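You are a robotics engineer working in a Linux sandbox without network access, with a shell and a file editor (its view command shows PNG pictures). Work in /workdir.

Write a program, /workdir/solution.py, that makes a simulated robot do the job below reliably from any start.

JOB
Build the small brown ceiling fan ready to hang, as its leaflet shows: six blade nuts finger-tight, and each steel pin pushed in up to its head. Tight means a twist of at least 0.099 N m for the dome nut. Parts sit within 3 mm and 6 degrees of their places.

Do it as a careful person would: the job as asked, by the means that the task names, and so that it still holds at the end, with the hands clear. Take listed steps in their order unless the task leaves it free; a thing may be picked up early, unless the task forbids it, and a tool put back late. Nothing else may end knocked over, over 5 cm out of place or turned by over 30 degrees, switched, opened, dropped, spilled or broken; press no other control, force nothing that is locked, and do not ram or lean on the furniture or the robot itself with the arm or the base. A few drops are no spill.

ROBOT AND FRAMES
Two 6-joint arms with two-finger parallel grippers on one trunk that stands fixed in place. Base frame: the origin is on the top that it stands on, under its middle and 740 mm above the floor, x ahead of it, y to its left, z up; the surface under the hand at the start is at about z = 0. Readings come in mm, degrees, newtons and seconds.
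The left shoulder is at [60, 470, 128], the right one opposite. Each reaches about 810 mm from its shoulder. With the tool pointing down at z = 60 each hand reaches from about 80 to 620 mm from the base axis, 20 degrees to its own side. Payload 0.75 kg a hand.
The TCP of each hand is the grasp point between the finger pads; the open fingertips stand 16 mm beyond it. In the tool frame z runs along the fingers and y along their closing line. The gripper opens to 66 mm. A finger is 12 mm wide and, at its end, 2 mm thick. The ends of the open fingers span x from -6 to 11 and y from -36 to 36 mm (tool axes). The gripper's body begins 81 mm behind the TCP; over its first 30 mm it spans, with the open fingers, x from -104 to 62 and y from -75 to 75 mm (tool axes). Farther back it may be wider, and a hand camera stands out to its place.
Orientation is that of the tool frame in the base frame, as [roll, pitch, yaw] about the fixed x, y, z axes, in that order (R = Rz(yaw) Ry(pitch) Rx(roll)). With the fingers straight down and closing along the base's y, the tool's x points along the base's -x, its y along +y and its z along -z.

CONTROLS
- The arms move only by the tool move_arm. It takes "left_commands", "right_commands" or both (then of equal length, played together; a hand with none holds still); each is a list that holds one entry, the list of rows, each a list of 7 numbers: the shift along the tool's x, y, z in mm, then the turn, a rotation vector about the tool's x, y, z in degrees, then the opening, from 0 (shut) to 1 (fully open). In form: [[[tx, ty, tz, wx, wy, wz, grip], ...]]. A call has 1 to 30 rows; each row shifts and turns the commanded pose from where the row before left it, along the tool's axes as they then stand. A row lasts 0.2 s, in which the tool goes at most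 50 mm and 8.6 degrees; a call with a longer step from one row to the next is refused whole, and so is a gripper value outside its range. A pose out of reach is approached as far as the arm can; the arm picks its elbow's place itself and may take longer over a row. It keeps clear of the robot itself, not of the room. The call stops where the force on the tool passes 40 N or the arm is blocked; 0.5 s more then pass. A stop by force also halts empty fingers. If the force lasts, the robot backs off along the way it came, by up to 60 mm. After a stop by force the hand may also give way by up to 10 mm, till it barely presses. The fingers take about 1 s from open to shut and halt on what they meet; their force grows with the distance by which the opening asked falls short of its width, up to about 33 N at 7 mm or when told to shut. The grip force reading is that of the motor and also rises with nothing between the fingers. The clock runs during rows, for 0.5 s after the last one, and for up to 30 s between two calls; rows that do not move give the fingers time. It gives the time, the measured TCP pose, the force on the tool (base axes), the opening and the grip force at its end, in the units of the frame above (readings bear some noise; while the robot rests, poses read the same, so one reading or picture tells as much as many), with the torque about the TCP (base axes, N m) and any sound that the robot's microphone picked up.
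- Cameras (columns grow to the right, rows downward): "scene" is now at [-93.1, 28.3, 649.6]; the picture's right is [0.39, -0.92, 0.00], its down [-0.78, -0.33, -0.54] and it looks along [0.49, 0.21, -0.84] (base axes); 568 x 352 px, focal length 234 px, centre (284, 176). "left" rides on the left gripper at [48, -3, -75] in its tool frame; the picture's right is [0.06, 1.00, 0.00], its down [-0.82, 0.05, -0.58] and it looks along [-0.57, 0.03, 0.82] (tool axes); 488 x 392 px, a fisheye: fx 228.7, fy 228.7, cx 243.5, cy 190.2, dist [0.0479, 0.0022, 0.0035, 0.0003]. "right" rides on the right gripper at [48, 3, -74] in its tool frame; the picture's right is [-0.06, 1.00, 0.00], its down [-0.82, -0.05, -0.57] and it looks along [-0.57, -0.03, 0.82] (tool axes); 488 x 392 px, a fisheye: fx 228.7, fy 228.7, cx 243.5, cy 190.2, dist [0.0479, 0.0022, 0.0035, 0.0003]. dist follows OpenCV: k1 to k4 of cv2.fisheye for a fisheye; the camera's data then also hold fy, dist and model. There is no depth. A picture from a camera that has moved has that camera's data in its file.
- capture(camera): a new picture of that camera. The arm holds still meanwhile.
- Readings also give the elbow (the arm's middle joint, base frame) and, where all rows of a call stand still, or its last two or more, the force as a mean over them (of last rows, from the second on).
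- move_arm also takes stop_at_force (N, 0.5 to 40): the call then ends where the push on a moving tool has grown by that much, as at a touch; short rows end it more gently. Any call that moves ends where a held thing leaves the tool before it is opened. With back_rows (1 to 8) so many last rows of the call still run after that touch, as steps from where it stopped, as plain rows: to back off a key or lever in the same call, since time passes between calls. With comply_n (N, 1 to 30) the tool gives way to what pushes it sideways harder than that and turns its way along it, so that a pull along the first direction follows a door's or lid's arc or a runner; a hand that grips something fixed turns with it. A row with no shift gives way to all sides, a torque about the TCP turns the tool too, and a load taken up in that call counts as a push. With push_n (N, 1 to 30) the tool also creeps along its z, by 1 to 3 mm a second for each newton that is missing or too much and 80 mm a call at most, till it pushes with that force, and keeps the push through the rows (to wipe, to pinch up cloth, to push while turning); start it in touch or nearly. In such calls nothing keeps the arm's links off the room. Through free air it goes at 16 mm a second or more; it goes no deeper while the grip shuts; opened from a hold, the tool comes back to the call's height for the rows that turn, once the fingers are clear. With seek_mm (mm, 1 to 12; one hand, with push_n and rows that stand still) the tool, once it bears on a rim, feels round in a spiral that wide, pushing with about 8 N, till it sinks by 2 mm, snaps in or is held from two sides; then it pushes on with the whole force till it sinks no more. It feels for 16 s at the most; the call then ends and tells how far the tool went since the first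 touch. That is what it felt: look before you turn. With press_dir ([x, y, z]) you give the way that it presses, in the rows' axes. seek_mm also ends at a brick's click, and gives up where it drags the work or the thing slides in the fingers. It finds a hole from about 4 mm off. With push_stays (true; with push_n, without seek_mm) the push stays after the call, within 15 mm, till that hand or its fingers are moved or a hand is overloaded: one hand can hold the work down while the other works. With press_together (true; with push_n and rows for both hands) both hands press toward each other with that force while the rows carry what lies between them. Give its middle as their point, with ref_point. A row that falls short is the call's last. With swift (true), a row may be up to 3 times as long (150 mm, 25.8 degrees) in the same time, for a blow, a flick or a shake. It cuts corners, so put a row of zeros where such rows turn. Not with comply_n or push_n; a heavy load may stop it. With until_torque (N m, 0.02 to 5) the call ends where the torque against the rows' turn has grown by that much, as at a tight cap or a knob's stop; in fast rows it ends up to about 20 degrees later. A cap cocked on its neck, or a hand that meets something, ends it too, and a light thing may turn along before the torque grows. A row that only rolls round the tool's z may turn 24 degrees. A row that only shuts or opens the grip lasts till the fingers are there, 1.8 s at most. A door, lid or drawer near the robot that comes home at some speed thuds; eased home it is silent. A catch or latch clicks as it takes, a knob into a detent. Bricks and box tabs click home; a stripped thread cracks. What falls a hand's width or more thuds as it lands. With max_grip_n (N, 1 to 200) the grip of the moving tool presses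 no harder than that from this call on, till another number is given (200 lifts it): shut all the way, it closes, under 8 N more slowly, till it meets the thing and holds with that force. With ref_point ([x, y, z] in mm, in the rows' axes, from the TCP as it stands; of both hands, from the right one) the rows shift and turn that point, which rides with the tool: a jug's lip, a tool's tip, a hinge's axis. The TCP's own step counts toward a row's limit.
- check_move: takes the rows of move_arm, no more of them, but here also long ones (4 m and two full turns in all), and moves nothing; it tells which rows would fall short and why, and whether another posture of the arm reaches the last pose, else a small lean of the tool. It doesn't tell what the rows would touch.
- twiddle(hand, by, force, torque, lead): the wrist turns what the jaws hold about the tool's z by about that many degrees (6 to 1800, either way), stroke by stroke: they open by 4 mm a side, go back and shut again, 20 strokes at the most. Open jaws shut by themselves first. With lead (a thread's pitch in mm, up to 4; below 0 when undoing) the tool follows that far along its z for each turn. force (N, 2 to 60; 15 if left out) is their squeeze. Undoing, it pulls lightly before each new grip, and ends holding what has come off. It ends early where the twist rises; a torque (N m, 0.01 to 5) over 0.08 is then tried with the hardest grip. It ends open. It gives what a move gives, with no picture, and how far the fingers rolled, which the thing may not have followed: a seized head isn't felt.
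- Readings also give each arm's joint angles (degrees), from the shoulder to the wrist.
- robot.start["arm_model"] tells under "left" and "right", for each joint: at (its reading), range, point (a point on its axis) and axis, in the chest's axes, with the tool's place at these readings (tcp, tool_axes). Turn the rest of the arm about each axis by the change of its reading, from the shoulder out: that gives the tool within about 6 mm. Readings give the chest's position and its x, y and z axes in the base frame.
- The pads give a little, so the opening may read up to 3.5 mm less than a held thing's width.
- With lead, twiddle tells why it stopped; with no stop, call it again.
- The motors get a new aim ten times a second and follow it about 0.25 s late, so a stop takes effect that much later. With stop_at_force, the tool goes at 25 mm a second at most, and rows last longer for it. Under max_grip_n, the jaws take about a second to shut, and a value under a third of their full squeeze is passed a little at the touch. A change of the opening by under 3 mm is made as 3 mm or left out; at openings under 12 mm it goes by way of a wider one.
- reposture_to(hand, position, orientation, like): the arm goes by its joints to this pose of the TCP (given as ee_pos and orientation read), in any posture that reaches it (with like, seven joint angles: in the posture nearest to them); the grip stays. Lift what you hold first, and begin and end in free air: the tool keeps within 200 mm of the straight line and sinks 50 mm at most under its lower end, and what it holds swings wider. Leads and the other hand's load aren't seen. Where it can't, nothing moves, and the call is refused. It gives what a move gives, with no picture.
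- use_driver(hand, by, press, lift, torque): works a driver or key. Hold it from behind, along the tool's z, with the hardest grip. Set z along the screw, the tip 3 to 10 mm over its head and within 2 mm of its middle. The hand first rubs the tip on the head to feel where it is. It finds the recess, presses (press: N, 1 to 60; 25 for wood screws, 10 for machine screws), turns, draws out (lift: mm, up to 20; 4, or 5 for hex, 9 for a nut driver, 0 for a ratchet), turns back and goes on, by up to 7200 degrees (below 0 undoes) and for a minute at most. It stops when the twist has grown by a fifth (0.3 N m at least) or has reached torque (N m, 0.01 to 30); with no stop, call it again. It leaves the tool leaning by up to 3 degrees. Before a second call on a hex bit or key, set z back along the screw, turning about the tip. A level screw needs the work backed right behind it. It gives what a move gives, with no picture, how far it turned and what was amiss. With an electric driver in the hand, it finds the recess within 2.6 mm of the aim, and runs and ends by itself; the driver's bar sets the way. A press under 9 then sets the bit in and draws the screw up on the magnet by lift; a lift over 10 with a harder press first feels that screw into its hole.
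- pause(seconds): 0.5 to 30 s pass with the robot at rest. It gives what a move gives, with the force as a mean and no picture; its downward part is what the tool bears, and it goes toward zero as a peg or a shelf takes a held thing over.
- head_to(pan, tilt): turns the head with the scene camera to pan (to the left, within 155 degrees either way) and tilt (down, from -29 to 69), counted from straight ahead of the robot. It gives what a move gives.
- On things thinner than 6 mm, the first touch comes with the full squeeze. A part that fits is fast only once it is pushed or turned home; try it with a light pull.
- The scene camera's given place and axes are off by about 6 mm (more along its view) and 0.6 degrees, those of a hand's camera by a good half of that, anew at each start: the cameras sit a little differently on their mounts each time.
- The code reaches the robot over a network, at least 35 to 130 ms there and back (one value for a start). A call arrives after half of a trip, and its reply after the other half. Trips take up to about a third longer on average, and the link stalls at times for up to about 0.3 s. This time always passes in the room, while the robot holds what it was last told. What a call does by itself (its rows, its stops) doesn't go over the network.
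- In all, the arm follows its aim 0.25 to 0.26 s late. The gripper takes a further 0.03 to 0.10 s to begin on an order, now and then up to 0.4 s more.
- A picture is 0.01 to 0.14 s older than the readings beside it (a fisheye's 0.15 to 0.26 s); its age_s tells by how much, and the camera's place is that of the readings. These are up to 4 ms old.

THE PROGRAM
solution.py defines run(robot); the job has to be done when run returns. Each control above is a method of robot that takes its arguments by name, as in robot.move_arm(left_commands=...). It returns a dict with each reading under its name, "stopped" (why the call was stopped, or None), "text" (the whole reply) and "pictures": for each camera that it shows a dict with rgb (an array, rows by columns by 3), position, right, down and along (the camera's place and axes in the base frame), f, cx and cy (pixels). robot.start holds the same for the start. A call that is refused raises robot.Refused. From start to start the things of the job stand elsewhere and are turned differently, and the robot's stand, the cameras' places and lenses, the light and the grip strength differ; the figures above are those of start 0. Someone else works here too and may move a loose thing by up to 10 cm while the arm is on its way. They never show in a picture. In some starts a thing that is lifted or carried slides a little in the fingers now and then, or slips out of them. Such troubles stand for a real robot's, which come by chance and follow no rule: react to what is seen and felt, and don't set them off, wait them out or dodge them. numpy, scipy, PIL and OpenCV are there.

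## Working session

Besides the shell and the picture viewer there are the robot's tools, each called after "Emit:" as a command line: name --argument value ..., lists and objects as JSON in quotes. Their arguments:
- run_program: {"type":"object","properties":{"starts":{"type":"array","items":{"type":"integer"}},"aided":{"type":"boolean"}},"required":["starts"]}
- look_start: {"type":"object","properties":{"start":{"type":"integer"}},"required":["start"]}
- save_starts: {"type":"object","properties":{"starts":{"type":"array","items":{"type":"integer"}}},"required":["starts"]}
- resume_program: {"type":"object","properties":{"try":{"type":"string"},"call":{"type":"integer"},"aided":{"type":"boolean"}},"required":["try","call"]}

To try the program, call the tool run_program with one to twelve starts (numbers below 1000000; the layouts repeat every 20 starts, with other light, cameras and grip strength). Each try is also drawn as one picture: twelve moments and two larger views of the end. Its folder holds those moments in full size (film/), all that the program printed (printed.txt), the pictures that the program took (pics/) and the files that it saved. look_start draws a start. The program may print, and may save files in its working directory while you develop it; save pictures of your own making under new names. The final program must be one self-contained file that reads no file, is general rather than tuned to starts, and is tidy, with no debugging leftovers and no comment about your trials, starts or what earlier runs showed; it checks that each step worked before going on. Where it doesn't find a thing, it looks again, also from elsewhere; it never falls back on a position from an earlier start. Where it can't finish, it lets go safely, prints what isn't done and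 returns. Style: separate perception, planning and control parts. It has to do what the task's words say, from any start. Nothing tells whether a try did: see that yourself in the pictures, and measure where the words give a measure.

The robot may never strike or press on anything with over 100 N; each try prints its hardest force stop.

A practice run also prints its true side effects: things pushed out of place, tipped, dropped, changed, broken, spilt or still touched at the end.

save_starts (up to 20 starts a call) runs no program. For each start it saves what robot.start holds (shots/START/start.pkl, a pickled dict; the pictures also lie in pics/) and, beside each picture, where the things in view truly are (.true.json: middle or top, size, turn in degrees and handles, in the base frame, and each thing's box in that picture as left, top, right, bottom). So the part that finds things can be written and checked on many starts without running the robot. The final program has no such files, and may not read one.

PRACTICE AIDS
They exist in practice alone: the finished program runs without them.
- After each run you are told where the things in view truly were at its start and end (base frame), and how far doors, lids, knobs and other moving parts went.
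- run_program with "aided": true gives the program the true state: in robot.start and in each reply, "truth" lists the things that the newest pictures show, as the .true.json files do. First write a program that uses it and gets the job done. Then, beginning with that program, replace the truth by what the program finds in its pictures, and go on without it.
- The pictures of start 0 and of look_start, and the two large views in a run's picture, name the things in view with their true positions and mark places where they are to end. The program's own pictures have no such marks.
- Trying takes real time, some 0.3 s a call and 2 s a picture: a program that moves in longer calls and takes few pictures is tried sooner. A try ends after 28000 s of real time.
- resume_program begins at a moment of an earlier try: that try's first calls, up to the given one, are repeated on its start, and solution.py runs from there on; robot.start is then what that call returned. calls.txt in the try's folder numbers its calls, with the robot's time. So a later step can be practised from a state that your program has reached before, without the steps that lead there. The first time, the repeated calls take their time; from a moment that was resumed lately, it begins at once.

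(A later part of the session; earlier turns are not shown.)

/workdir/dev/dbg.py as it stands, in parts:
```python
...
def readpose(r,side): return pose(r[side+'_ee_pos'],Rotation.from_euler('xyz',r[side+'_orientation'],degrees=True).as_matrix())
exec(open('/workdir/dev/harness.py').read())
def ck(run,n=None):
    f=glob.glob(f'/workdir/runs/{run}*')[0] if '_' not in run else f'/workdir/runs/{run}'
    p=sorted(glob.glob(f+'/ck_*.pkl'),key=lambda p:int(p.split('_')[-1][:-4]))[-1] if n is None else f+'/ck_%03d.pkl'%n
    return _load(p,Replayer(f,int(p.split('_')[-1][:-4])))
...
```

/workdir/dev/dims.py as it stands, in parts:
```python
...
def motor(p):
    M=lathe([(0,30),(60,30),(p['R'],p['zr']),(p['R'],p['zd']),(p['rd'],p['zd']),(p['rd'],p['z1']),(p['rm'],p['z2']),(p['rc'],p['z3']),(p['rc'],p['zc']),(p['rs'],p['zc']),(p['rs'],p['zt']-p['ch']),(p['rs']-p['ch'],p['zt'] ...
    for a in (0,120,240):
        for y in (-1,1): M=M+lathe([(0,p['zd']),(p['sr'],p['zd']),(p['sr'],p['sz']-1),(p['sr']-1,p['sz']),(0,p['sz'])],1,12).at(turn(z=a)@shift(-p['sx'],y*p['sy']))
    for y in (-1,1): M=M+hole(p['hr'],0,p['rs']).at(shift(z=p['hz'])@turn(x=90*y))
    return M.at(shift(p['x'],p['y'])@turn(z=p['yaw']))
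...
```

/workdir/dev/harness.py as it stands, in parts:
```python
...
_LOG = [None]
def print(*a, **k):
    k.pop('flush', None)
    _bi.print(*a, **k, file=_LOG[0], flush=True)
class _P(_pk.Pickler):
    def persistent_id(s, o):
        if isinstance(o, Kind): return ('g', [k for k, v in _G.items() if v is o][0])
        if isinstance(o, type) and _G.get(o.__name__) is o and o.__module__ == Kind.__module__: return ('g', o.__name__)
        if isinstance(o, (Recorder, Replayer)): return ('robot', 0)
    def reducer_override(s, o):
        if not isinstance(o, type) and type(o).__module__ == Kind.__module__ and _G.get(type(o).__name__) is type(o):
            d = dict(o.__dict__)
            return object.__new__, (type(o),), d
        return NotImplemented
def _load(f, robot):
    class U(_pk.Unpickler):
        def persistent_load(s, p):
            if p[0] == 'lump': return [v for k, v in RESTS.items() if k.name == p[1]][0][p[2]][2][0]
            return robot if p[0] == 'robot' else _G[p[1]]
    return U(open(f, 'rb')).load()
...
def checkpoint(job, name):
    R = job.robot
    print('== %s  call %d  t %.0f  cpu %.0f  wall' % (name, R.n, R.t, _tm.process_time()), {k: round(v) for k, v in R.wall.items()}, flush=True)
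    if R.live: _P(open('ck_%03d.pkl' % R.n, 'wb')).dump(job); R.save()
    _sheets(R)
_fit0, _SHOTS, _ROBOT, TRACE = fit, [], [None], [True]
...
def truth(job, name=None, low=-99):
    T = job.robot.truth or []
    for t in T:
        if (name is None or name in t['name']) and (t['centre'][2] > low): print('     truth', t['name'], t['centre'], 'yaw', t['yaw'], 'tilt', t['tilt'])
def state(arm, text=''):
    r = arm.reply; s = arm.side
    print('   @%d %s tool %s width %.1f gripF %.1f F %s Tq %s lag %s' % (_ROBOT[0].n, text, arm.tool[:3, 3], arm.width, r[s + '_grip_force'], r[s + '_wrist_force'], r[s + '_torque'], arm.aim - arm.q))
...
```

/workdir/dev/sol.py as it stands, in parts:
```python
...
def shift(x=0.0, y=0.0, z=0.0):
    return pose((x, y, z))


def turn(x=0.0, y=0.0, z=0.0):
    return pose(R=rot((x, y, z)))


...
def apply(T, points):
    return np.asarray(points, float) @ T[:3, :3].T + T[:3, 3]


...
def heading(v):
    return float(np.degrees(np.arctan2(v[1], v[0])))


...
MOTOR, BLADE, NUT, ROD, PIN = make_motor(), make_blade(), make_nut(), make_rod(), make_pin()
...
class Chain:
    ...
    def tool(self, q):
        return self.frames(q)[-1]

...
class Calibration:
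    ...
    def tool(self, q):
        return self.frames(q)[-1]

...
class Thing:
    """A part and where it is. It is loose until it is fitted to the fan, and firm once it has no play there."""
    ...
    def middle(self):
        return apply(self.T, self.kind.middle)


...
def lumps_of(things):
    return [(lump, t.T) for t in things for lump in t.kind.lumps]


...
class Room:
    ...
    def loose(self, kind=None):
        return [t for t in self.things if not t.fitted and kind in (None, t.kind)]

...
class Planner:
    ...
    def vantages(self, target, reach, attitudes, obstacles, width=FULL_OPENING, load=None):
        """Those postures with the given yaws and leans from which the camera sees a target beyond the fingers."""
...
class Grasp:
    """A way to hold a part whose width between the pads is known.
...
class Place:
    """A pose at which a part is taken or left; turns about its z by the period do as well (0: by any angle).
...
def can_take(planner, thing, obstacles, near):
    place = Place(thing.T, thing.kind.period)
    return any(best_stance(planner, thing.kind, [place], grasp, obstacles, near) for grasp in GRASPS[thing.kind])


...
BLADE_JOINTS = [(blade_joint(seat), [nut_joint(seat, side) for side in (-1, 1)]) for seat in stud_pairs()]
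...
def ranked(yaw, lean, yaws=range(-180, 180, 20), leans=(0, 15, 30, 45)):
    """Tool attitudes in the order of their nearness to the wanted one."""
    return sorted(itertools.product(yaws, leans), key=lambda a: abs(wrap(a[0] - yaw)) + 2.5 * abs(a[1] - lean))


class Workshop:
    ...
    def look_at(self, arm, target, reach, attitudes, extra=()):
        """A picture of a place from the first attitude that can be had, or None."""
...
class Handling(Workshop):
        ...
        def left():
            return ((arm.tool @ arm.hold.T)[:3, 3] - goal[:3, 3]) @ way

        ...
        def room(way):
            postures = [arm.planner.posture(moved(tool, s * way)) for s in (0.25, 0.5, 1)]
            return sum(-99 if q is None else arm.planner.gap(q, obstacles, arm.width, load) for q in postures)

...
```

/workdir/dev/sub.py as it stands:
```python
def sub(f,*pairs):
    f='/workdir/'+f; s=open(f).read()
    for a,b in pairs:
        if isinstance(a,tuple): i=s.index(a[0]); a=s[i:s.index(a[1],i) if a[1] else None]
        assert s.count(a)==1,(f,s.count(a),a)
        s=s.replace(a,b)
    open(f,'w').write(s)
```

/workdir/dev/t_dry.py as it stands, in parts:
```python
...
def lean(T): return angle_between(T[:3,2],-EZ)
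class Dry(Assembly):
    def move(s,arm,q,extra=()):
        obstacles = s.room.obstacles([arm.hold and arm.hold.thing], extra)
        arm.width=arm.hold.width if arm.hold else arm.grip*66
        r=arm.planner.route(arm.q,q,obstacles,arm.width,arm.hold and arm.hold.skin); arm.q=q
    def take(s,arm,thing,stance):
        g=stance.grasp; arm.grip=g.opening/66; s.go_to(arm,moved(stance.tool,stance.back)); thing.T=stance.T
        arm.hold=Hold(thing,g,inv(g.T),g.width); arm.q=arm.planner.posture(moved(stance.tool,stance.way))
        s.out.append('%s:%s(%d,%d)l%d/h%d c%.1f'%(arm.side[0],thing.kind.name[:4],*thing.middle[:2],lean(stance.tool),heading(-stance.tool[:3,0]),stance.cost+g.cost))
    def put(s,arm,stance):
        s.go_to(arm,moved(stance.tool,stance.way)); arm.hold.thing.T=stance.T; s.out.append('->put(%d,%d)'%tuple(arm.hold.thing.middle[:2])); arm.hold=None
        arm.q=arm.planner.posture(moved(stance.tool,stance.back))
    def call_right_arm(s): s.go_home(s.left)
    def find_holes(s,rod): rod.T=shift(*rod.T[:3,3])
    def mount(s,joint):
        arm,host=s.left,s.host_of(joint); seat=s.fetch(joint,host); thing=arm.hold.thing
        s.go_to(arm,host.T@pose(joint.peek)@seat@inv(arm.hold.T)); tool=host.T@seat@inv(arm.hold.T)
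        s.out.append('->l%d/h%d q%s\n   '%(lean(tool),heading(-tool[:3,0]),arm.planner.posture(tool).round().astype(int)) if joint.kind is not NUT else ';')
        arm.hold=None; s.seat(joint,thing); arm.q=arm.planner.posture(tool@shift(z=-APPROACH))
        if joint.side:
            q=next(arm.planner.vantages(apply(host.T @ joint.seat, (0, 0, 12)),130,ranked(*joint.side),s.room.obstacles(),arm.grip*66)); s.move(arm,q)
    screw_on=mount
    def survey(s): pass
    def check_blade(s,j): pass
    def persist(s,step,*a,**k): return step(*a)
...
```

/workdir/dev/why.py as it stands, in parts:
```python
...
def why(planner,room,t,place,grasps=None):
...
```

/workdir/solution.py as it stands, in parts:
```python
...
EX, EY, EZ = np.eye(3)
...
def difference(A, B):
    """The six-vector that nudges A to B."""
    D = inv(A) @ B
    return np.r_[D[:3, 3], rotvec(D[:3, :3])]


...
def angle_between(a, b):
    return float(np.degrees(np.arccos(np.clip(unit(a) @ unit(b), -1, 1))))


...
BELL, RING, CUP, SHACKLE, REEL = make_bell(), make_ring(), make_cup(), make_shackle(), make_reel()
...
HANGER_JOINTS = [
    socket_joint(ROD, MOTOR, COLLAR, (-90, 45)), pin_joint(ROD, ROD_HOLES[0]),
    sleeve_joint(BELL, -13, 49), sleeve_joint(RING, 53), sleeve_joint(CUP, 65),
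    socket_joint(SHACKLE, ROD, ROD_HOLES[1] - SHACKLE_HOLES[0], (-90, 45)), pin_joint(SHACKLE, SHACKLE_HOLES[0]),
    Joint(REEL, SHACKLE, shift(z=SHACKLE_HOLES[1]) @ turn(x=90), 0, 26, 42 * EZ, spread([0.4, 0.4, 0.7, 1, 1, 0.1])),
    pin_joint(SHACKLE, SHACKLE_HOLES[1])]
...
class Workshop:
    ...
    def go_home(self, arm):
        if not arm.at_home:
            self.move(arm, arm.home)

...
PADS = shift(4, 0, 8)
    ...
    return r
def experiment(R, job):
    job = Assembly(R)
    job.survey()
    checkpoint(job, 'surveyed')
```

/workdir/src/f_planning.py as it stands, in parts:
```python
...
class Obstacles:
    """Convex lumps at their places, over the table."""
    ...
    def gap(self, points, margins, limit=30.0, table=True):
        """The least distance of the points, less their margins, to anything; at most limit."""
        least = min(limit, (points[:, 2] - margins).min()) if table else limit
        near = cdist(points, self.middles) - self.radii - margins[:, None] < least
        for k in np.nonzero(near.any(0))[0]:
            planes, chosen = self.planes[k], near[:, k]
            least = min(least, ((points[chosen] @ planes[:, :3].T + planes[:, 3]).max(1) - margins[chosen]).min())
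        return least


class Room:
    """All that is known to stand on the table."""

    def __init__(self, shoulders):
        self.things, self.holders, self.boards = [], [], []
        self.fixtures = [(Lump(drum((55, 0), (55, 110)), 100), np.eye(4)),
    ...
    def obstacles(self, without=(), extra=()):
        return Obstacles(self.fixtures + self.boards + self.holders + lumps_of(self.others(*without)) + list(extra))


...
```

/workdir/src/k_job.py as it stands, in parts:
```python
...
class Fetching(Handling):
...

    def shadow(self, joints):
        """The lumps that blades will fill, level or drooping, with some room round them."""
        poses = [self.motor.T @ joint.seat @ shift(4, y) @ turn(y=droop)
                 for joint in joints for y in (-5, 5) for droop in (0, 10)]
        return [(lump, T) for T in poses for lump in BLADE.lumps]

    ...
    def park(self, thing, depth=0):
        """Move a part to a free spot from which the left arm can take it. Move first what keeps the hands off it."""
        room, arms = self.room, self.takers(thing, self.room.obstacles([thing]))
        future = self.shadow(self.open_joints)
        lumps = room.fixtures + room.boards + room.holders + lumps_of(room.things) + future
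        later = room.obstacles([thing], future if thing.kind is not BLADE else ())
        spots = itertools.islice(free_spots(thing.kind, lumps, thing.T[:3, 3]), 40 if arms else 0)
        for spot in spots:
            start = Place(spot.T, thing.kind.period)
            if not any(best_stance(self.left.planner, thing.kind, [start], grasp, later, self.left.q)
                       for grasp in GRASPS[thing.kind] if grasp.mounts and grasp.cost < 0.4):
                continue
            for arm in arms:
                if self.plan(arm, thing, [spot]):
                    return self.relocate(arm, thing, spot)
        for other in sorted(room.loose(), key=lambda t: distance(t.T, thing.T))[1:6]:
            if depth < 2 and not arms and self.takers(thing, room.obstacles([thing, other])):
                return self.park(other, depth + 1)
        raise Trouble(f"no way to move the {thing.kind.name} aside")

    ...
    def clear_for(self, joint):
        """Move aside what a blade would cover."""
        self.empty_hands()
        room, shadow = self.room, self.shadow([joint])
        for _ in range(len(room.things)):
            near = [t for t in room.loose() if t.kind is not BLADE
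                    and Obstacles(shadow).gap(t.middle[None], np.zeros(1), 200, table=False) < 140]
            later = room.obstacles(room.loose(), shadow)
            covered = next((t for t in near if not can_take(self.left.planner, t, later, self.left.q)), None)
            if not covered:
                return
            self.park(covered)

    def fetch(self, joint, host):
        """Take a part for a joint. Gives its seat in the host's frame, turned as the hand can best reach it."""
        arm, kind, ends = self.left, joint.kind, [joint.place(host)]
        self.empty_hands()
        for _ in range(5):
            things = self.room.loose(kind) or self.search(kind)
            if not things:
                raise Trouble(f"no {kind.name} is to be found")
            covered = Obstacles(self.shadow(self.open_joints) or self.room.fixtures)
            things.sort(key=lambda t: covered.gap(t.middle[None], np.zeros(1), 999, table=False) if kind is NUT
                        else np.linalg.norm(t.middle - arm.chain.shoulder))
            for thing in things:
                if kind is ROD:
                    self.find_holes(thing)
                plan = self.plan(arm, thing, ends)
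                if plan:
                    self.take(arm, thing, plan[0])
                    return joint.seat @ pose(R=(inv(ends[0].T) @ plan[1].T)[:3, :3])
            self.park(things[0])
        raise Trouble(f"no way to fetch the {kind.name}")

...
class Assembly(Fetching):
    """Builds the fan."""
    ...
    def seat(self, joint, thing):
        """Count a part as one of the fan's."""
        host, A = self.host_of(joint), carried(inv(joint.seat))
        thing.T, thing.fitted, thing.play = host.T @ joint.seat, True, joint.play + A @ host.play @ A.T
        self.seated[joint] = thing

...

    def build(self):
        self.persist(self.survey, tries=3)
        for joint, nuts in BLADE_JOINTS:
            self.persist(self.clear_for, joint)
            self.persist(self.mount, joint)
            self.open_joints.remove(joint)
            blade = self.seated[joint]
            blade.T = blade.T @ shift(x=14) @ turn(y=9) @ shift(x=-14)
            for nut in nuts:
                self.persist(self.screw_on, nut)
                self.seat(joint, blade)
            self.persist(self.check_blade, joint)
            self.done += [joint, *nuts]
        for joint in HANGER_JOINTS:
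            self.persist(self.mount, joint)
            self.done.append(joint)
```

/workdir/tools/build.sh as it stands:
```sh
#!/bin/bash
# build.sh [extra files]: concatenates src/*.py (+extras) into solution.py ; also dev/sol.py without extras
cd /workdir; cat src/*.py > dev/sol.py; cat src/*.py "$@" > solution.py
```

```bash
cd /workdir && export OPENBLAS_NUM_THREADS=1 && cat > /tmp/a.py <<'E'
import sys; sys.argv=['x','q']
exec(open('/workdir/dev/t_dry.py').read())
for s in (0,1,3,9):
    job=ck('024_start%d'%s); room=job.room
    pins=room.loose(PIN)
    room.things=[job.motor,Thing(BLADE,job.motor.T@BLADE_JOINTS[2][0].seat)]+pins
    for t in pins: print(t.T[:3,3]-job.motor.T[:3,3]+(335,150,0)); why(job.left.planner,room,t,Place(t.T,0),[Grasp((1.5, 0, -5), 0, lean, 16, 12.5, 0, slack=10) for lean in (120,126,133,140,146)])
E
python /tmp/a.py | grep -v "ok|ok|ok|ok"
```

```text
[479.04 425.39  14.3 ]
pin (1.5, 0, -5) lean 140 ['h-89: holder -0.2|ok|ok|ok']
pin (1.5, 0, -5) lean 146 ['h-89: holder -0.6|ok|ok|ok']
[439.25 425.04  14.3 ]
pin (1.5, 0, -5) lean 140 ['h-90: holder -0.2|ok|ok|ok']
pin (1.5, 0, -5) lean 146 ['h-90: holder -0.3,holder -0.6|ok|ok|ok']
[518.89 425.46  14.3 ]
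pin (1.5, 0, -5) lean 140 ['h-90: holder -0.2|ok|ok|ok']
pin (1.5, 0, -5) lean 146 ['h-90: holder -0.6|ok|ok|ok']
[444.81 422.13  14.3 ]
pin (1.5, 0, -5) lean 140 ['h-91: holder -0.2|ok|ok|ok']
pin (1.5, 0, -5) lean 146 ['h-91: holder -0.6|ok|ok|ok']
[484.91 421.75  14.3 ]
pin (1.5, 0, -5) lean 140 ['h-90: holder -0.2|ok|ok|ok']
pin (1.5, 0, -5) lean 146 ['h-90: holder -0.6|ok|ok|ok']
[525.09 420.94  14.3 ]
pin (1.5, 0, -5) lean 140 ['h-90: holder -0.2|ok|ok|ok']
pin (1.5, 0, -5) lean 146 ['h-90: holder -0.6|ok|ok|ok']
[442.15 423.2   14.3 ]
pin (1.5, 0, -5) lean 140 ['h-90: holder -0.2|ok|ok|ok']
pin (1.5, 0, -5) lean 146 ['h-90: holder -0.3,holder -0.6|ok|ok|ok']
[521.38 422.76  14.3 ]
pin (1.5, 0, -5) lean 140 ['h-88: holder -0.2|ok|ok|ok']
pin (1.5, 0, -5) lean 146 ['h-88: holder -0.6|ok|ok|ok']
[481.54 422.95  14.3 ]
pin (1.5, 0, -5) lean 140 ['h-88: holder -0.2|ok|ok|ok']
pin (1.5, 0, -5) lean 146 ['h-88: holder -0.6|ok|ok|ok']
[439.37 425.29  14.3 ]
pin (1.5, 0, -5) lean 140 ['h-89: holder -0.2|ok|ok|ok']
pin (1.5, 0, -5) lean 146 ['h-89: holder -0.7,holder -0.6|ok|ok|ok']
[479.34 425.79  14.3 ]
pin (1.5, 0, -5) lean 140 ['h-87: holder -0.2|ok|ok|ok']
pin (1.5, 0, -5) lean 146 ['h-87: holder -0.6|ok|ok|ok']
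[518.85 425.31  14.3 ]
pin (1.5, 0, -5) lean 140 ['h-89: holder -0.2|ok|ok|ok']
pin (1.5, 0, -5) lean 146 ['h-89: holder -0.6|ok|ok|ok']
```

```bash
cd /workdir && export OPENBLAS_NUM_THREADS=1 && python - <<'E'
exec(open('dev/sub.py').read())
sub('src/k_job.py',
('''    def shadow(self, joints):
        """The lumps that blades will fill, level or drooping, with some room round them."""
        poses = [self.motor.T @ joint.seat @ shift(4, y) @ turn(y=droop)
                 for joint in joints for y in (-5, 5) for droop in (0, 10)]
''','''    def shadow(self, joints, droops=(0, 10)):
        """The lumps that blades will fill, level or drooping, with some room round them."""
        poses = [self.motor.T @ joint.seat @ shift(2, y) @ turn(y=droop)
                 for joint in joints for y in (-3, 3) for droop in droops]
'''),
('''        room, shadow = self.room, self.shadow([joint])
        for _ in range(len(room.things)):
            near = [t for t in room.loose() if t.kind is not BLADE
                    and Obstacles(shadow).gap(t.middle[None], np.zeros(1), 200, table=False) < 140]
            later = room.obstacles(room.loose(), shadow)
            covered = next((t for t in near if not can_take(self.left.planner, t, later, self.left.q)), None)
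            if not covered:
                return
            self.park(covered)
''','''        room, shadow = self.room, Obstacles(self.shadow([joint]))

        def covered(thing):
            gap = shadow.gap_to(thing)
            later = room.obstacles(room.loose(), self.shadow([joint], [0]))
            return gap < 8 or gap < 120 and not can_take(self.left.planner, thing, later, self.left.q)

        for _ in range(len(room.things)):
            thing = next((t for t in room.loose() if t.kind is not BLADE and covered(t)), None)
            if not thing:
                return
            self.park(thing)
'''),
("covered.gap(t.middle[None], np.zeros(1), 999, table=False) if kind is NUT\n                        else np","covered.gap_to(t) if kind is NUT else np"),
("        later = room.obstacles([thing], future if thing.kind is not BLADE else ())","        later = room.obstacles([thing], self.shadow(self.open_joints, [0]) if thing.kind is not BLADE else ())"),
("""        future = self.shadow(self.open_joints)
        lumps = room.fixtures + room.boards + room.holders + lumps_of(room.things) + future
""","""        lumps = room.fixtures + room.boards + room.holders + lumps_of(room.things) + self.shadow(self.open_joints)
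"""))
sub('src/f_planning.py',
('''        return least


class Room:''','''        return least

    def gap_to(self, thing):
        points = apply(thing.T, thing.kind.skin)
        return self.gap(points, np.zeros(len(points)), 500.0, table=False)


class Room:'''))
E
(python dev/t_dry.py v 0 > /tmp/o0 2>&1 & python dev/t_dry.py v 1 > /tmp/o1 2>&1; wait; cat /tmp/o0 /tmp/o1)
```

```text
Traceback (most recent call last):
  File "/workdir/dev/t_dry.py", line 38, in <module>
    for s in sys.argv[2:]: dry(s if '_' in s else ('025' if int(s)>9 or s=='4' else '024')+'_start'+s,sys.argv[1]=='v')
                           ~~~^^^^^^^^^^^^^^^^^^^^^^^^^^^^^^^^^^^^^^^^^^^^^^^^^^^^^^^^^^^^^^^^^^^^^^^^^^^^^^^^^^^^^^^^^
  File "/workdir/dev/t_dry.py", line 32, in dry
    try: job.build(); res='OK'
         ~~~~~~~~~^^
  File "/workdir/dev/sol.py", line 2363, in build
    self.persist(self.mount, joint)
    ~~~~~~~~~~~~^^^^^^^^^^^^^^^^^^^
  File "/workdir/dev/t_dry.py", line 29, in persist
    def persist(s,step,*a,**k): return step(*a)
                                       ~~~~^^^^
  File "/workdir/dev/t_dry.py", line 25, in mount
    q=next(arm.planner.vantages(apply(host.T @ joint.seat, (0, 0, 12)),130,ranked(*joint.side),s.room.obstacles(),arm.grip*66)); s.move(arm,q)
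StopIteration
Traceback (most recent call last):
  File "/workdir/dev/t_dry.py", line 38, in <module>
    for s in sys.argv[2:]: dry(s if '_' in s else ('025' if int(s)>9 or s=='4' else '024')+'_start'+s,sys.argv[1]=='v')
                           ~~~^^^^^^^^^^^^^^^^^^^^^^^^^^^^^^^^^^^^^^^^^^^^^^^^^^^^^^^^^^^^^^^^^^^^^^^^^^^^^^^^^^^^^^^^^
  File "/workdir/dev/t_dry.py", line 32, in dry
    try: job.build(); res='OK'
         ~~~~~~~~~^^
  File "/workdir/dev/sol.py", line 2363, in build
    self.persist(self.mount, joint)
    ~~~~~~~~~~~~^^^^^^^^^^^^^^^^^^^
  File "/workdir/dev/t_dry.py", line 29, in persist
    def persist(s,step,*a,**k): return step(*a)
                                       ~~~~^^^^
  File "/workdir/dev/t_dry.py", line 25, in mount
    q=next(arm.planner.vantages(apply(host.T @ joint.seat, (0, 0, 12)),130,ranked(*joint.side),s.room.obstacles(),arm.grip*66)); s.move(arm,q)
StopIteration
```

```bash
cd /workdir && export OPENBLAS_NUM_THREADS=1 && python - <<'E'
exec(open('dev/sub.py').read())
sub('dev/t_dry.py',
("            q=next(arm.planner.vantages(apply(host.T @ joint.seat, (0, 0, 12)),130,ranked(*joint.side),s.room.obstacles(),arm.grip*66)); s.move(arm,q)",
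"            arm.look=lambda:1; arm.width=arm.grip*66; tg=apply(host.T @ joint.seat, (0, 0, 12)); ok=s.look_at(arm,tg,130,ranked(*joint.side)); s.out.append('see %s l%d/h%d d%d\\n   '%(ok,lean(arm.tool),heading(-arm.tool[:3,0]),np.linalg.norm((arm.tool@arm.calibration.mount())[:3,3]-tg)))"))
E
(python dev/t_dry.py v 0 > /tmp/o0 2>&1 & python dev/t_dry.py v 1 > /tmp/o1 2>&1; wait; cat /tmp/o0 /tmp/o1)
```

```text
024_start0 OK cpu 39 parks ['r:nut(', 'r:blad', 'l:reel', 'l:nut(', 'r:blad', 'l:nut(']
    r:nut(412,92)l49/h98 c2.4 ->put(490,120) l:blad(317,-1)l0/h0 c0.4 ->l0/h-179 q[-63   5 111  -1  66 119]
    l:nut(473,298)l0/h-60 c0.3 ; l:nut(502,232)l0/h-177 c0.5 ; r:blad(351,-111)l0/h2 c0.4 ->put(230,-10) l:blad(230,-10)l0/h0 c0.5 ->l0/h-59 q[-51  42  51  -1  88  11]
    l:nut(479,198)l0/h-157 c0.3 ; l:nut(490,120)l0/h-165 c0.3 ; l:reel(435,337)l43/h90 c3.3 ->put(220,40) l:nut(398,210)l42/h-136 c2.9 ->put(300,0) r:blad(490,-226)l0/h0 c0.3 ->put(250,-80) l:blad(250,-80)l0/h0 c1.0 ->l0/h60 q[-31  13 100  -1  69 -89]
    l:nut(300,0)l0/h44 c0.3 ; l:nut(514,50)l24/h-63 c0.9 ->put(330,-40) l:nut(330,-40)l0/h-59 c1.4 ; l:rod(390,492)l11/h89 c0.3 ->l11/h-89 q[-44   9  69 -10  96  46]
    see 1 l45/h-99 d180
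    l:pin(445,412)l36/h-89 c1.8 ->l38/h-79 q[-28   7 107 -43  68  77]
    see 1 l45/h0 d179
    l:bell(225,324)l52/h60 c0.4 ->l51/h0 q[-69   2 114  59  60 -99]
    l:trim(359,344)l43/h15 c1.9 ->l43/h-14 q[-63  -5 116  44  48 -71]
    l:cup (266,457)l55/h90 c0.6 ->l54/h0 q[-72   5  99  56  69 -90]
    l:shac(385,403)l34/h32 c0.6 ->l34/h0 q[-62   1  75  29  88 -58]
    see 1 l45/h-100 d180
    l:pin(485,413)l29/h-88 c1.6 ->l29/h-89 q[-34  -3  84 -26  83  58]
    see 1 l45/h0 d179
    l:reel(220,40)l45/h44 c1.0 ->l45/h90 q[ -30   -6   89  -40   76 -115]
    l:pin(524,413)l29/h-89 c1.9 ->l29/h-89 q[-34  -1  76 -25  89  55]
    see 1 l45/h0 d129
   
024_start1 OK cpu 48 parks ['r:nut(', 'r:blad', 'l:reel', 'l:nut(', 'r:blad', 'l:nut(']
    r:nut(402,86)l48/h102 c2.7 ->put(170,40) l:blad(356,-18)l0/h0 c0.5 ->l0/h178 q[-65   6 110   3  66 115]
    l:nut(460,267)l0/h-153 c0.2 ; l:nut(478,230)l0/h-171 c0.2 ; r:blad(332,-119)l0/h0 c0.4 ->put(230,-20) l:blad(230,-20)l0/h0 c0.4 ->l0/h-61 q[-53  43  50   3  88   7]
    l:nut(464,124)l0/h171 c0.4 ; l:nut(170,40)l0/h-170 c0.2 ; l:reel(432,327)l43/h88 c3.3 ->put(280,-10) l:nut(416,192)l29/h-148 c1.5 ->put(210,40) r:blad(286,-270)l9/h16 c0.7 ->put(250,-90) l:blad(250,-90)l9/h0 c1.5 ->l9/h58 q[ -39   14   99   14   71 -103]
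    l:nut(210,40)l0/h35 c0.2 ; l:nut(434,158)l19/h-171 c1.2 ->put(210,40) l:nut(210,40)l0/h150 c0.1 ; l:rod(389,483)l11/h-90 c0.3 ->l12/h-91 q[-47   9  68  -5  96  42]
    see 1 l45/h-100 d179
    l:pin(483,401)l36/h-90 c1.8 ->l38/h-80 q[-30   8 107 -39  67  73]
    see 1 l45/h0 d179
    l:bell(239,304)l51/h45 c0.5 ->l52/h-1 q[ -71    3  114   63   60 -103]
    l:trim(334,303)l43/h-89 c2.1 ->l44/h-106 q[-31   5 104 -44  68  92]
    l:cup (259,434)l55/h-105 c0.6 ->l55/h-106 q[-27  10  93 -53  76  94]
    l:shac(398,426)l24/h2 c1.0 ->l24/h-1 q[-60   7  66  25  96 -56]
    see 1 l45/h-100 d179
    l:pin(443,401)l29/h-91 c1.7 ->l29/h-91 q[-37  -2  84 -21  83  54]
    see 1 l45/h0 d180
    l:reel(280,-10)l45/h-15 c0.4 ->l45/h88 q[ -33   -5   89  -35   75 -119]
    l:pin(523,400)l29/h-90 c1.9 ->l29/h-91 q[-37  -1  75 -21  89  51]
    see 1 l45/h0 d129
   
```

```bash
cd /workdir && export OPENBLAS_NUM_THREADS=1 && python - <<'E'
exec(open('dev/sub.py').read())
s=open('src/k_job.py').read()
i=s.index("    def build(self):")
s=s[:i]+'''    def fix_blade(self, joint, nuts):
        self.persist(self.clear_for, joint)
        self.persist(self.mount, joint)
        self.open_joints.remove(joint)
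        blade = self.seated[joint]
        blade.T = blade.T @ shift(x=14) @ turn(y=9) @ shift(x=-14)
        for nut in nuts:
            self.persist(self.screw_on, nut)
            self.seat(joint, blade)
        self.persist(self.check_blade, joint)
        self.done += [joint, *nuts]

    def build(self):
        self.persist(self.survey, tries=3)
        for joint, nuts in BLADE_JOINTS:
            self.fix_blade(joint, nuts)
        for joint in HANGER_JOINTS:
            self.persist(self.mount, joint)
            self.done.append(joint)

    def finish(self):
        """Leave the hands empty and clear of the work."""
        for step in (self.empty_hands, lambda: self.go_home(self.left)):
            try:
                self.persist(step, tries=2)
            except Trouble as trouble:
                print(f"could not clear the hands: {trouble}")


def run(robot):
    job = Assembly(robot)
    try:
        job.build()
    except Trouble as trouble:
        joints = [j for joint, nuts in BLADE_JOINTS for j in (joint, *nuts)] + HANGER_JOINTS
        print(f"Stopped, as {trouble}. Not done:", ", ".join(j.kind.name for j in joints if j not in job.done))
    job.finish()
'''
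open('src/k_job.py','w').write(s)
sub('dev/harness.py',
("        if isinstance(o, (Recorder, Replayer)): return ('robot', 0)\n","""        if isinstance(o, (Recorder, Replayer)): return ('robot', 0)
        if isinstance(o, Joint): return ('joint', JOINTS.index(o))
"""),
("            return robot if p[0]","            if p[0] == 'joint': return JOINTS[p[1]]\n            return robot if p[0]"),
("class _P(_pk.Pickler):","JOINTS = [j for joint, nuts in BLADE_JOINTS for j in (joint, *nuts)] + HANGER_JOINTS\nclass _P(_pk.Pickler):"))
open('dev/harness.py','a').write('''
def _name(a):
    if isinstance(a, Joint): return '%s#%d' % (a.kind.name, JOINTS.index(a))
    if isinstance(a, Thing): return '%s(%d,%d,%d)' % (a.kind.name, *a.middle)
    if isinstance(a, Kind): return a.name
    if isinstance(a, Arm): return a.side
    if isinstance(a, Stance): return 'lean%d/h%d' % (angle_between(a.tool[:3, 2], -EZ), heading(-a.tool[:3, 0]))
    if isinstance(a, (bool, np.bool_)): return str(a)
    if isinstance(a, (int, float)): return '%.2f' % a
    if isinstance(a, np.ndarray) and a.ndim == 1: return str(a)
    if isinstance(a, tuple): return ' '.join(map(_name, a))
    return ''
def _trace(cls, name, after=None):
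    f0 = getattr(cls, name)
    def f(self, *a, **k):
        if not _LOG[0]: return f0(self, *a, **k)
        print('> %s %s  @%d' % (name, _name(a), _ROBOT[0].n))
        r = f0(self, *a, **k)
        if _name(r): print('< %s %s' % (name, _name(r)))
        if after: after(self, *a)
        return r
    setattr(cls, name, f)
def _after_mount(job, joint):
    truth(job, joint.kind.name.split()[-1], 60); checkpoint(job, 'done ' + _name(joint))
def _after_take(job, arm, thing, stance):
    state(arm, 'held'); print('     hold', difference(PADS, arm.hold.T @ stance.grasp.T @ PADS)); truth(job, thing.kind.name.split()[-1], thing.middle[2] - 15)
for _n in 'put align insert reseat inspect park search start_nut sight_nut run_down tighten driven_off check_blade withdraw find_holes call_right_arm'.split(): _trace(Assembly, _n)
_trace(Assembly, 'advance', lambda job, arm, *a: state(arm))
_trace(Assembly, 'take', _after_take); _trace(Assembly, 'mount', _after_mount); _trace(Assembly, 'screw_on', _after_mount)
''')
open('dev/x_split.py','w').write('''
def experiment(R, job):
    print(_os.getcwd())
    job = Assembly(R)
    persist = job.persist
    job.survey()
    checkpoint(job, 'surveyed')
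    if int(_os.getcwd().split('start')[-1]) % 2 if 'start' in _os.getcwd() else job.room.loose(RING)[0].T[1, 3] < 306:
        job.open_joints = []
        for joint in HANGER_JOINTS: job.persist(job.mount, joint, tries=3)
    else:
        job.fix_blade(*BLADE_JOINTS[0])
        job.persist(job.clear_for, BLADE_JOINTS[1][0], tries=3)
        job.persist(job.mount, BLADE_JOINTS[1][0], tries=3)
    job.finish()
''')
E
sed -i 's/^class Dry(Assembly):/class Dry(Assembly):/' dev/t_dry.py; tools/build.sh dev/harness.py dev/x_split.py && python -c "
import ast;ast.parse(open('/workdir/solution.py').read())" && python dev/t_dry.py q 6
```

```text
024_start6 FAIL no way to move the blade aside cpu 18 parks ['l:bell', 'r:nut(', 'r:nut(']
```

```bash
cd /workdir && export OPENBLAS_NUM_THREADS=1 && (nohup nice -n 19 python dev/t_dry.py v 2 3 4 5 6 7 8 9 10 11 12 13 14 15 16 17 18 19 > /tmp/dry.txt 2>&1 &) ; sleep 3
```

```text
(no output)
```

Emit:
run_program --starts '[0,1,2,3,8,9]' --aided true

```text
start 0: the program ran to its end; ended at 656 s after 341 calls; force stops 1, the hardest at 46 N; side effects: none; picture: runs/026_start0/film.png
truly, at the start (base frame, mm): short fan blade middle [310.0, -4.0, 8.0], turned -1.0 degrees; short fan blade middle [344.0, -115.0, 8.0], turned 2.0 degrees; short fan blade middle [482.0, -231.0, 8.0], turned -1.0 degrees; down rod middle [385.0, 490.0, 105.0], turned -90.0 degrees; steel pin middle [440.0, 410.0, 15.0], turned -177.0 degrees; bell canopy middle [220.0, 323.0, 33.0], turned -90.0 degrees; trim ring middle [355.0, 342.0, 6.0], turned -76.0 degrees; cup canopy middle [261.0, 456.0, 27.0], turned -79.0 degrees; shackle middle [380.0, 401.0, 31.0], turned -59.0 degrees; steel pin middle [480.0, 410.0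, 15.0], turned -3.0 degrees; rubber reel middle [430.0, 335.0, 23.0], turned 0.0 degrees; steel pin middle [520.0, 410.0, 15.0], turned -177.0 degrees; dome nut middle [393.0, 209.0, 8.0], turned -83.0 degrees; dome nut middle [468.0, 296.0, 8.0], turned -92.0 degrees; dome nut middle [497.0, 230.0, 8.0], turned -88.0 degrees; dome nut middle [474.0, 196.0, 8.0], turned -126.0 degrees
truly, at the end (base frame, mm): short fan blade middle [155.0, 160.0, 80.0], turned 176.0 degrees; short fan blade middle [416.0, -7.0, 66.0], turned -62.0 degrees; short fan blade middle [482.0, -231.0, 8.0], turned -1.0 degrees; down rod middle [385.0, 490.0, 105.0], turned -90.0 degrees; bell canopy middle [220.0, 323.0, 33.0], turned -90.0 degrees; trim ring middle [355.0, 342.0, 6.0], turned -76.0 degrees; cup canopy middle [261.0, 456.0, 27.0], turned -79.0 degrees; shackle middle [380.0, 401.0, 31.0], turned -59.0 degrees; rubber reel middle [430.0, 335.0, 23.0], turned 0.0 degrees; steel pin middle [520.0, 410.0, 15.0], turned -177.0 degrees; dome nut middle [474.0, 196.0, 8.0], turned -126.0 degrees; dome nut middle [480.0, 118.0, 8.0], turned -74.0 degrees; dome nut middle [508.0, 48.0, 8.0], turned -95.0 degrees; red lead middle [295.0, -522.0, 3.0]; black lead middle [295.0, -400.0, 3.0]; red plug middle [402.0, -494.0, 6.0], turned -90.0 degrees

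start 1: the program ran to its end; ended at 251 s after 165 calls; force stops 0; side effects: sf pin is still touched; picture: runs/026_start1/film.png
truly, at the start (base frame, mm): short fan blade middle [360.0, -13.0, 8.0], turned 1.0 degrees; short fan blade middle [338.0, -114.0, 8.0], turned 1.0 degrees; short fan blade middle [296.0, -265.0, 8.0], turned 18.0 degrees; down rod middle [385.0, 490.0, 105.0], turned -90.0 degrees; steel pin middle [440.0, 410.0, 15.0], turned -177.0 degrees; bell canopy middle [238.0, 309.0, 33.0], turned -82.0 degrees; trim ring middle [333.0, 309.0, 6.0], turned -95.0 degrees; cup canopy middle [255.0, 439.0, 27.0], turned -62.0 degrees; shackle middle [395.0, 433.0, 31.0], turned -86.0 degrees; steel pin middle [480.0, 410.0, 15.0], turned -3.0 degrees; rubber reel middle [430.0, 335.0, 23.0], turned 0.0 degrees; steel pin middle [520.0, 410.0, 15.0], turned -177.0 degrees; dome nut middle [460.0, 275.0, 8.0], turned -62.0 degrees; dome nut middle [435.0, 166.0, 8.0], turned -117.0 degrees; dome nut middle [477.0, 240.0, 8.0], turned -77.0 degrees; dome nut middle [405.0, 93.0, 8.0], turned -53.0 degrees
truly, at the end (base frame, mm): short fan blade middle [360.0, -13.0, 8.0], turned 1.0 degrees; short fan blade middle [338.0, -114.0, 8.0], turned 1.0 degrees; short fan blade middle [296.0, -265.0, 8.0], turned 18.0 degrees; down rod middle [335.0, 149.0, 205.0], turned -100.0 degrees; steel pin middle [440.0, 410.0, 15.0], turned -177.0 degrees; bell canopy middle [238.0, 309.0, 33.0], turned -82.0 degrees; trim ring middle [333.0, 309.0, 6.0], turned -95.0 degrees; cup canopy middle [255.0, 439.0, 27.0], turned -62.0 degrees; shackle middle [395.0, 433.0, 31.0], turned -86.0 degrees; steel pin middle [351.0, 222.0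, 158.0], turned -19.0 degrees; rubber reel middle [430.0, 335.0, 23.0], turned 0.0 degrees; dome nut middle [417.0, 200.0, 8.0], turned -54.0 degrees; dome nut middle [435.0, 166.0, 8.0], turned -117.0 degrees; dome nut middle [477.0, 240.0, 8.0], turned -77.0 degrees; dome nut middle [405.0, 93.0, 8.0], turned -53.0 degrees; dome nut middle [466.0, 134.0, 8.0], turned -95.0 degrees
ion.py", line 2568, in experiment
    for joint in HANGER_JOINTS: job.persist(job.mount, joint, tries=3)
                                ~~~~~~~~~~~^^^^^^^^^^^^^^^^^^^^^^^^^^^
  File "solution.py", line 2067, in persist
    raise Trouble(str(trouble))
<run_path>.Trouble: no room to put the pin down

start 2: the program ran to its end; ended at 576 s after 317 calls; force stops 0; side effects: none; picture: runs/026_start2/film.png
truly, at the start (base frame, mm): short fan blade middle [315.0, -2.0, 8.0], turned 4.0 degrees; short fan blade middle [362.0, -120.0, 8.0], turned 2.0 degrees; short fan blade middle [323.0, -239.0, 8.0], turned 2.0 degrees; down rod middle [385.0, 490.0, 105.0], turned -90.0 degrees; steel pin middle [440.0, 410.0, 15.0], turned -177.0 degrees; bell canopy middle [165.0, 229.0, 33.0], turned -103.0 degrees; trim ring middle [318.0, 296.0, 6.0], turned -63.0 degrees; cup canopy middle [231.0, 444.0, 27.0], turned -58.0 degrees; shackle middle [392.0, 382.0, 31.0], turned -94.0 degrees; steel pin middle [480.0, 410.0, 15.0], turned -3.0 degrees; rubber reel middle [430.0, 335.0, 23.0], turned 0.0 degrees; steel pin middle [520.0, 410.0, 15.0], turned -177.0 degrees; dome nut middle [389.0, 240.0, 8.0], turned -114.0 degrees; dome nut middle [479.0, 292.0, 8.0], turned -71.0 degrees; dome nut middle [490.0, 226.0, 8.0], turned -114.0 degrees; dome nut middle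 [460.0, 149.0, 8.0], turned -99.0 degrees
truly, at the end (base frame, mm): short fan blade middle [156.0, 158.0, 80.0], turned 177.0 degrees; short fan blade middle [418.0, -6.0, 66.0], turned -62.0 degrees; short fan blade middle [323.0, -239.0, 8.0], turned 2.0 degrees; down rod middle [385.0, 490.0, 105.0], turned -90.0 degrees; steel pin middle [440.0, 410.0, 15.0], turned -177.0 degrees; bell canopy middle [165.0, 229.0, 33.0], turned -103.0 degrees; trim ring middle [318.0, 296.0, 6.0], turned -63.0 degrees; cup canopy middle [231.0, 444.0, 27.0], turned -58.0 degrees; shackle middle [392.0, 382.0, 31.0], turned -94.0 degrees; steel pin middle [480.0, 410.0, 15.0], turned -3.0 degrees; rubber reel middle [430.0, 335.0, 23.0], turned 0.0 degrees; steel pin middle [520.0, 410.0, 15.0], turned -177.0 degrees; dome nut middle [267.0, 175.0, 86.0], turned 165.0 degrees; dome nut middle [490.0, 226.0, 8.0], turned -114.0 degrees; dome nut middle [265.0, 131.0, 86.0], turned -78.0 degrees; dome nut middle [460.0, 149.0, 8.0], turned -99.0 degrees

start 3: the program ran to its end; ended at 584 s after 362 calls; force stops 0; side effects: none; picture: runs/026_start3/film.png
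truly, at the start (base frame, mm): short fan blade middle [389.0, -6.0, 8.0], turned 4.0 degrees; short fan blade middle [370.0, -112.0, 8.0], turned 0.0 degrees; short fan blade middle [259.0, -248.0, 8.0], turned -19.0 degrees; down rod middle [385.0, 490.0, 105.0], turned -90.0 degrees; steel pin middle [440.0, 410.0, 15.0], turned -177.0 degrees; bell canopy middle [183.0, 267.0, 33.0], turned -96.0 degrees; trim ring middle [378.0, 256.0, 6.0], turned -91.0 degrees; cup canopy middle [297.0, 397.0, 27.0], turned -100.0 degrees; shackle middle [384.0, 418.0, 31.0], turned -75.0 degrees; steel pin middle [480.0, 410.0, 15.0], turned -3.0 degrees; rubber reel middle [430.0, 335.0, 23.0], turned 0.0 degrees; steel pin middle [520.0, 410.0, 15.0], turned -177.0 degrees; dome nut middle [388.0, 365.0, 8.0], turned -109.0 degrees; dome nut middle [499.0, 325.0, 8.0], turned -104.0 degrees; dome nut middle [501.0, 261.0, 8.0], turned -100.0 degrees; dome nut middle [451.0, 140.0, 8.0], turned -123.0 degrees
truly, at the end (base frame, mm): short fan blade middle [389.0, -6.0, 8.0], turned 4.0 degrees; short fan blade middle [370.0, -112.0, 8.0], turned 0.0 degrees; short fan blade middle [259.0, -248.0, 8.0], turned -19.0 degrees; down rod middle [336.0, 151.0, 205.0], turned -96.0 degrees; bell canopy middle [336.0, 151.0, 131.0], turned -128.0 degrees; trim ring middle [336.0, 151.0, 170.0], turned -68.0 degrees; cup canopy middle [336.0, 151.0, 203.0], turned -88.0 degrees; shackle middle [336.0, 150.0, 303.0], turned -92.0 degrees; steel pin middle [336.0, 152.0, 285.0], turned 176.0 degrees; rubber reel middle [336.0, 151.0, 321.0], turned -2.0 degrees; steel pin middle [336.0, 160.0, 321.0], turned 167.0 degrees; dome nut middle [388.0, 365.0, 8.0], turned -109.0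 degrees; dome nut middle [499.0, 325.0, 8.0], turned -104.0 degrees; dome nut middle [501.0, 261.0, 8.0], turned -100.0 degrees; dome nut middle [451.0, 140.0, 8.0], turned -123.0 degrees; dome nut middle [446.0, 193.0, 8.0], turned -78.0 degrees

start 8: the program ran to its end; ended at 688 s after 345 calls; force stops 0; side effects: none; picture: runs/026_start8/film.png
truly, at the start (base frame, mm): short fan blade middle [245.0, -1.0, 8.0], turned 3.0 degrees; short fan blade middle [367.0, -111.0, 8.0], turned -1.0 degrees; short fan blade middle [325.0, -243.0, 8.0], turned -18.0 degrees; down rod middle [385.0, 490.0, 105.0], turned -90.0 degrees; steel pin middle [440.0, 410.0, 15.0], turned -177.0 degrees; bell canopy middle [208.0, 316.0, 33.0], turned -87.0 degrees; trim ring middle [321.0, 277.0, 6.0], turned -68.0 degrees; cup canopy middle [253.0, 448.0, 27.0], turned -91.0 degrees; shackle middle [370.0, 405.0, 31.0], turned -110.0 degrees; steel pin middle [480.0, 410.0, 15.0], turned -3.0 degrees; rubber reel middle [430.0, 335.0, 23.0], turned 0.0 degrees; steel pin middle [520.0, 410.0, 15.0], turned -177.0 degrees; dome nut middle [460.0, 261.0, 8.0], turned -115.0 degrees; dome nut middle [444.0, 162.0, 8.0], turned -83.0 degrees; dome nut middle [419.0, 82.0, 8.0], turned -55.0 degrees; dome nut middle [467.0, 75.0, 8.0], turned -58.0 degrees
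truly, at the end (base frame, mm): short fan blade middle [142.0, 138.0, 96.0], turned -173.0 degrees; short fan blade middle [367.0, -111.0, 8.0], turned -1.0 degrees; short fan blade middle [325.0, -243.0, 8.0], turned -18.0 degrees; down rod middle [385.0, 490.0, 105.0], turned -90.0 degrees; steel pin middle [440.0, 410.0, 15.0], turned -177.0 degrees; bell canopy middle [208.0, 316.0, 33.0], turned -87.0 degrees; trim ring middle [321.0, 277.0, 6.0], turned -68.0 degrees; cup canopy middle [253.0, 448.0, 27.0], turned -91.0 degrees; shackle middle [370.0, 405.0, 31.0], turned -110.0 degrees; steel pin middle [480.0, 410.0, 15.0], turned -3.0 degrees; rubber reel middle [430.0, 335.0, 23.0], turned 0.0 degrees; steel pin middle [520.0, 410.0, 15.0], turned -177.0 degrees; dome nut middle [444.0, 162.0, 8.0], turned -83.0 degrees; dome nut middle [425.0, 211.0, 8.0], turned -68.0 degrees; dome nut middle [423.0, 83.0, 8.0], turned -57.0 degrees; dome nut middle [249.0, 172.0, 95.0], turned 111.0 degrees
e(*BLADE_JOINTS[0])
    ~~~~~~~~~~~~~^^^^^^^^^^^^^^^^^^
  File "solution.py", line 2356, in fix_blade
    self.persist(self.screw_on, nut)
    ~~~~~~~~~~~~^^^^^^^^^^^^^^^^^^^^
  File "solution.py", line 2067, in persist
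    raise Trouble(str(trouble))
<run_path>.Trouble: the nut is not where it was

start 9: the program ran to its end; ended at 359 s after 218 calls; force stops 0; side effects: sf pin is still touched; picture: runs/026_start9/film.png
truly, at the start (base frame, mm): short fan blade middle [274.0, -12.0, 8.0], turned 1.0 degrees; short fan blade middle [370.0, -112.0, 8.0], turned 0.0 degrees; short fan blade middle [313.0, -257.0, 8.0], turned -8.0 degrees; down rod middle [385.0, 490.0, 105.0], turned -90.0 degrees; steel pin middle [440.0, 410.0, 15.0], turned -177.0 degrees; bell canopy middle [287.0, 318.0, 33.0], turned -81.0 degrees; trim ring middle [387.0, 241.0, 6.0], turned -96.0 degrees; cup canopy middle [286.0, 470.0, 27.0], turned -101.0 degrees; shackle middle [455.0, 292.0, 31.0], turned -85.0 degrees; steel pin middle [480.0, 410.0, 15.0], turned -3.0 degrees; rubber reel middle [430.0, 335.0, 23.0], turned 0.0 degrees; steel pin middle [520.0, 410.0, 15.0], turned -177.0 degrees; dome nut middle [530.0, 334.0, 8.0], turned -108.0 degrees; dome nut middle [448.0, 216.0, 8.0], turned -82.0 degrees; dome nut middle [496.0, 209.0, 8.0], turned -86.0 degrees; dome nut middle [450.0, 138.0, 8.0], turned -122.0 degrees
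truly, at the end (base frame, mm): short fan blade middle [274.0, -12.0, 8.0], turned 1.0 degrees; short fan blade middle [370.0, -112.0, 8.0], turned 0.0 degrees; short fan blade middle [313.0, -257.0, 8.0], turned -8.0 degrees; down rod middle [335.0, 150.0, 205.0], turned -98.0 degrees; steel pin middle [299.0, 200.0, 85.0], turned -115.0 degrees; bell canopy middle [287.0, 318.0, 33.0], turned -81.0 degrees; trim ring middle [387.0, 241.0, 6.0], turned -96.0 degrees; cup canopy middle [286.0, 470.0, 27.0], turned -101.0 degrees; shackle middle [455.0, 292.0, 31.0], turned -85.0 degrees; steel pin middle [348.0, 225.0, 158.0], turned 6.0 degrees; rubber reel middle [430.0, 335.0, 23.0], turned 0.0 degrees; steel pin middle [520.0, 410.0, 15.0], turned -177.0 degrees; dome nut middle [530.0, 334.0, 8.0], turned -108.0 degrees; dome nut middle [448.0, 216.0, 8.0], turned -82.0 degrees; dome nut middle [496.0, 209.0, 8.0], turned -86.0 degrees; dome nut middle [450.0, 138.0, 8.0], turned -122.0 degrees
ion.py", line 2568, in experiment
    for joint in HANGER_JOINTS: job.persist(job.mount, joint, tries=3)
                                ~~~~~~~~~~~^^^^^^^^^^^^^^^^^^^^^^^^^^^
  File "solution.py", line 2067, in persist
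    raise Trouble(str(trouble))
<run_path>.Trouble: no room to put the pin down
```

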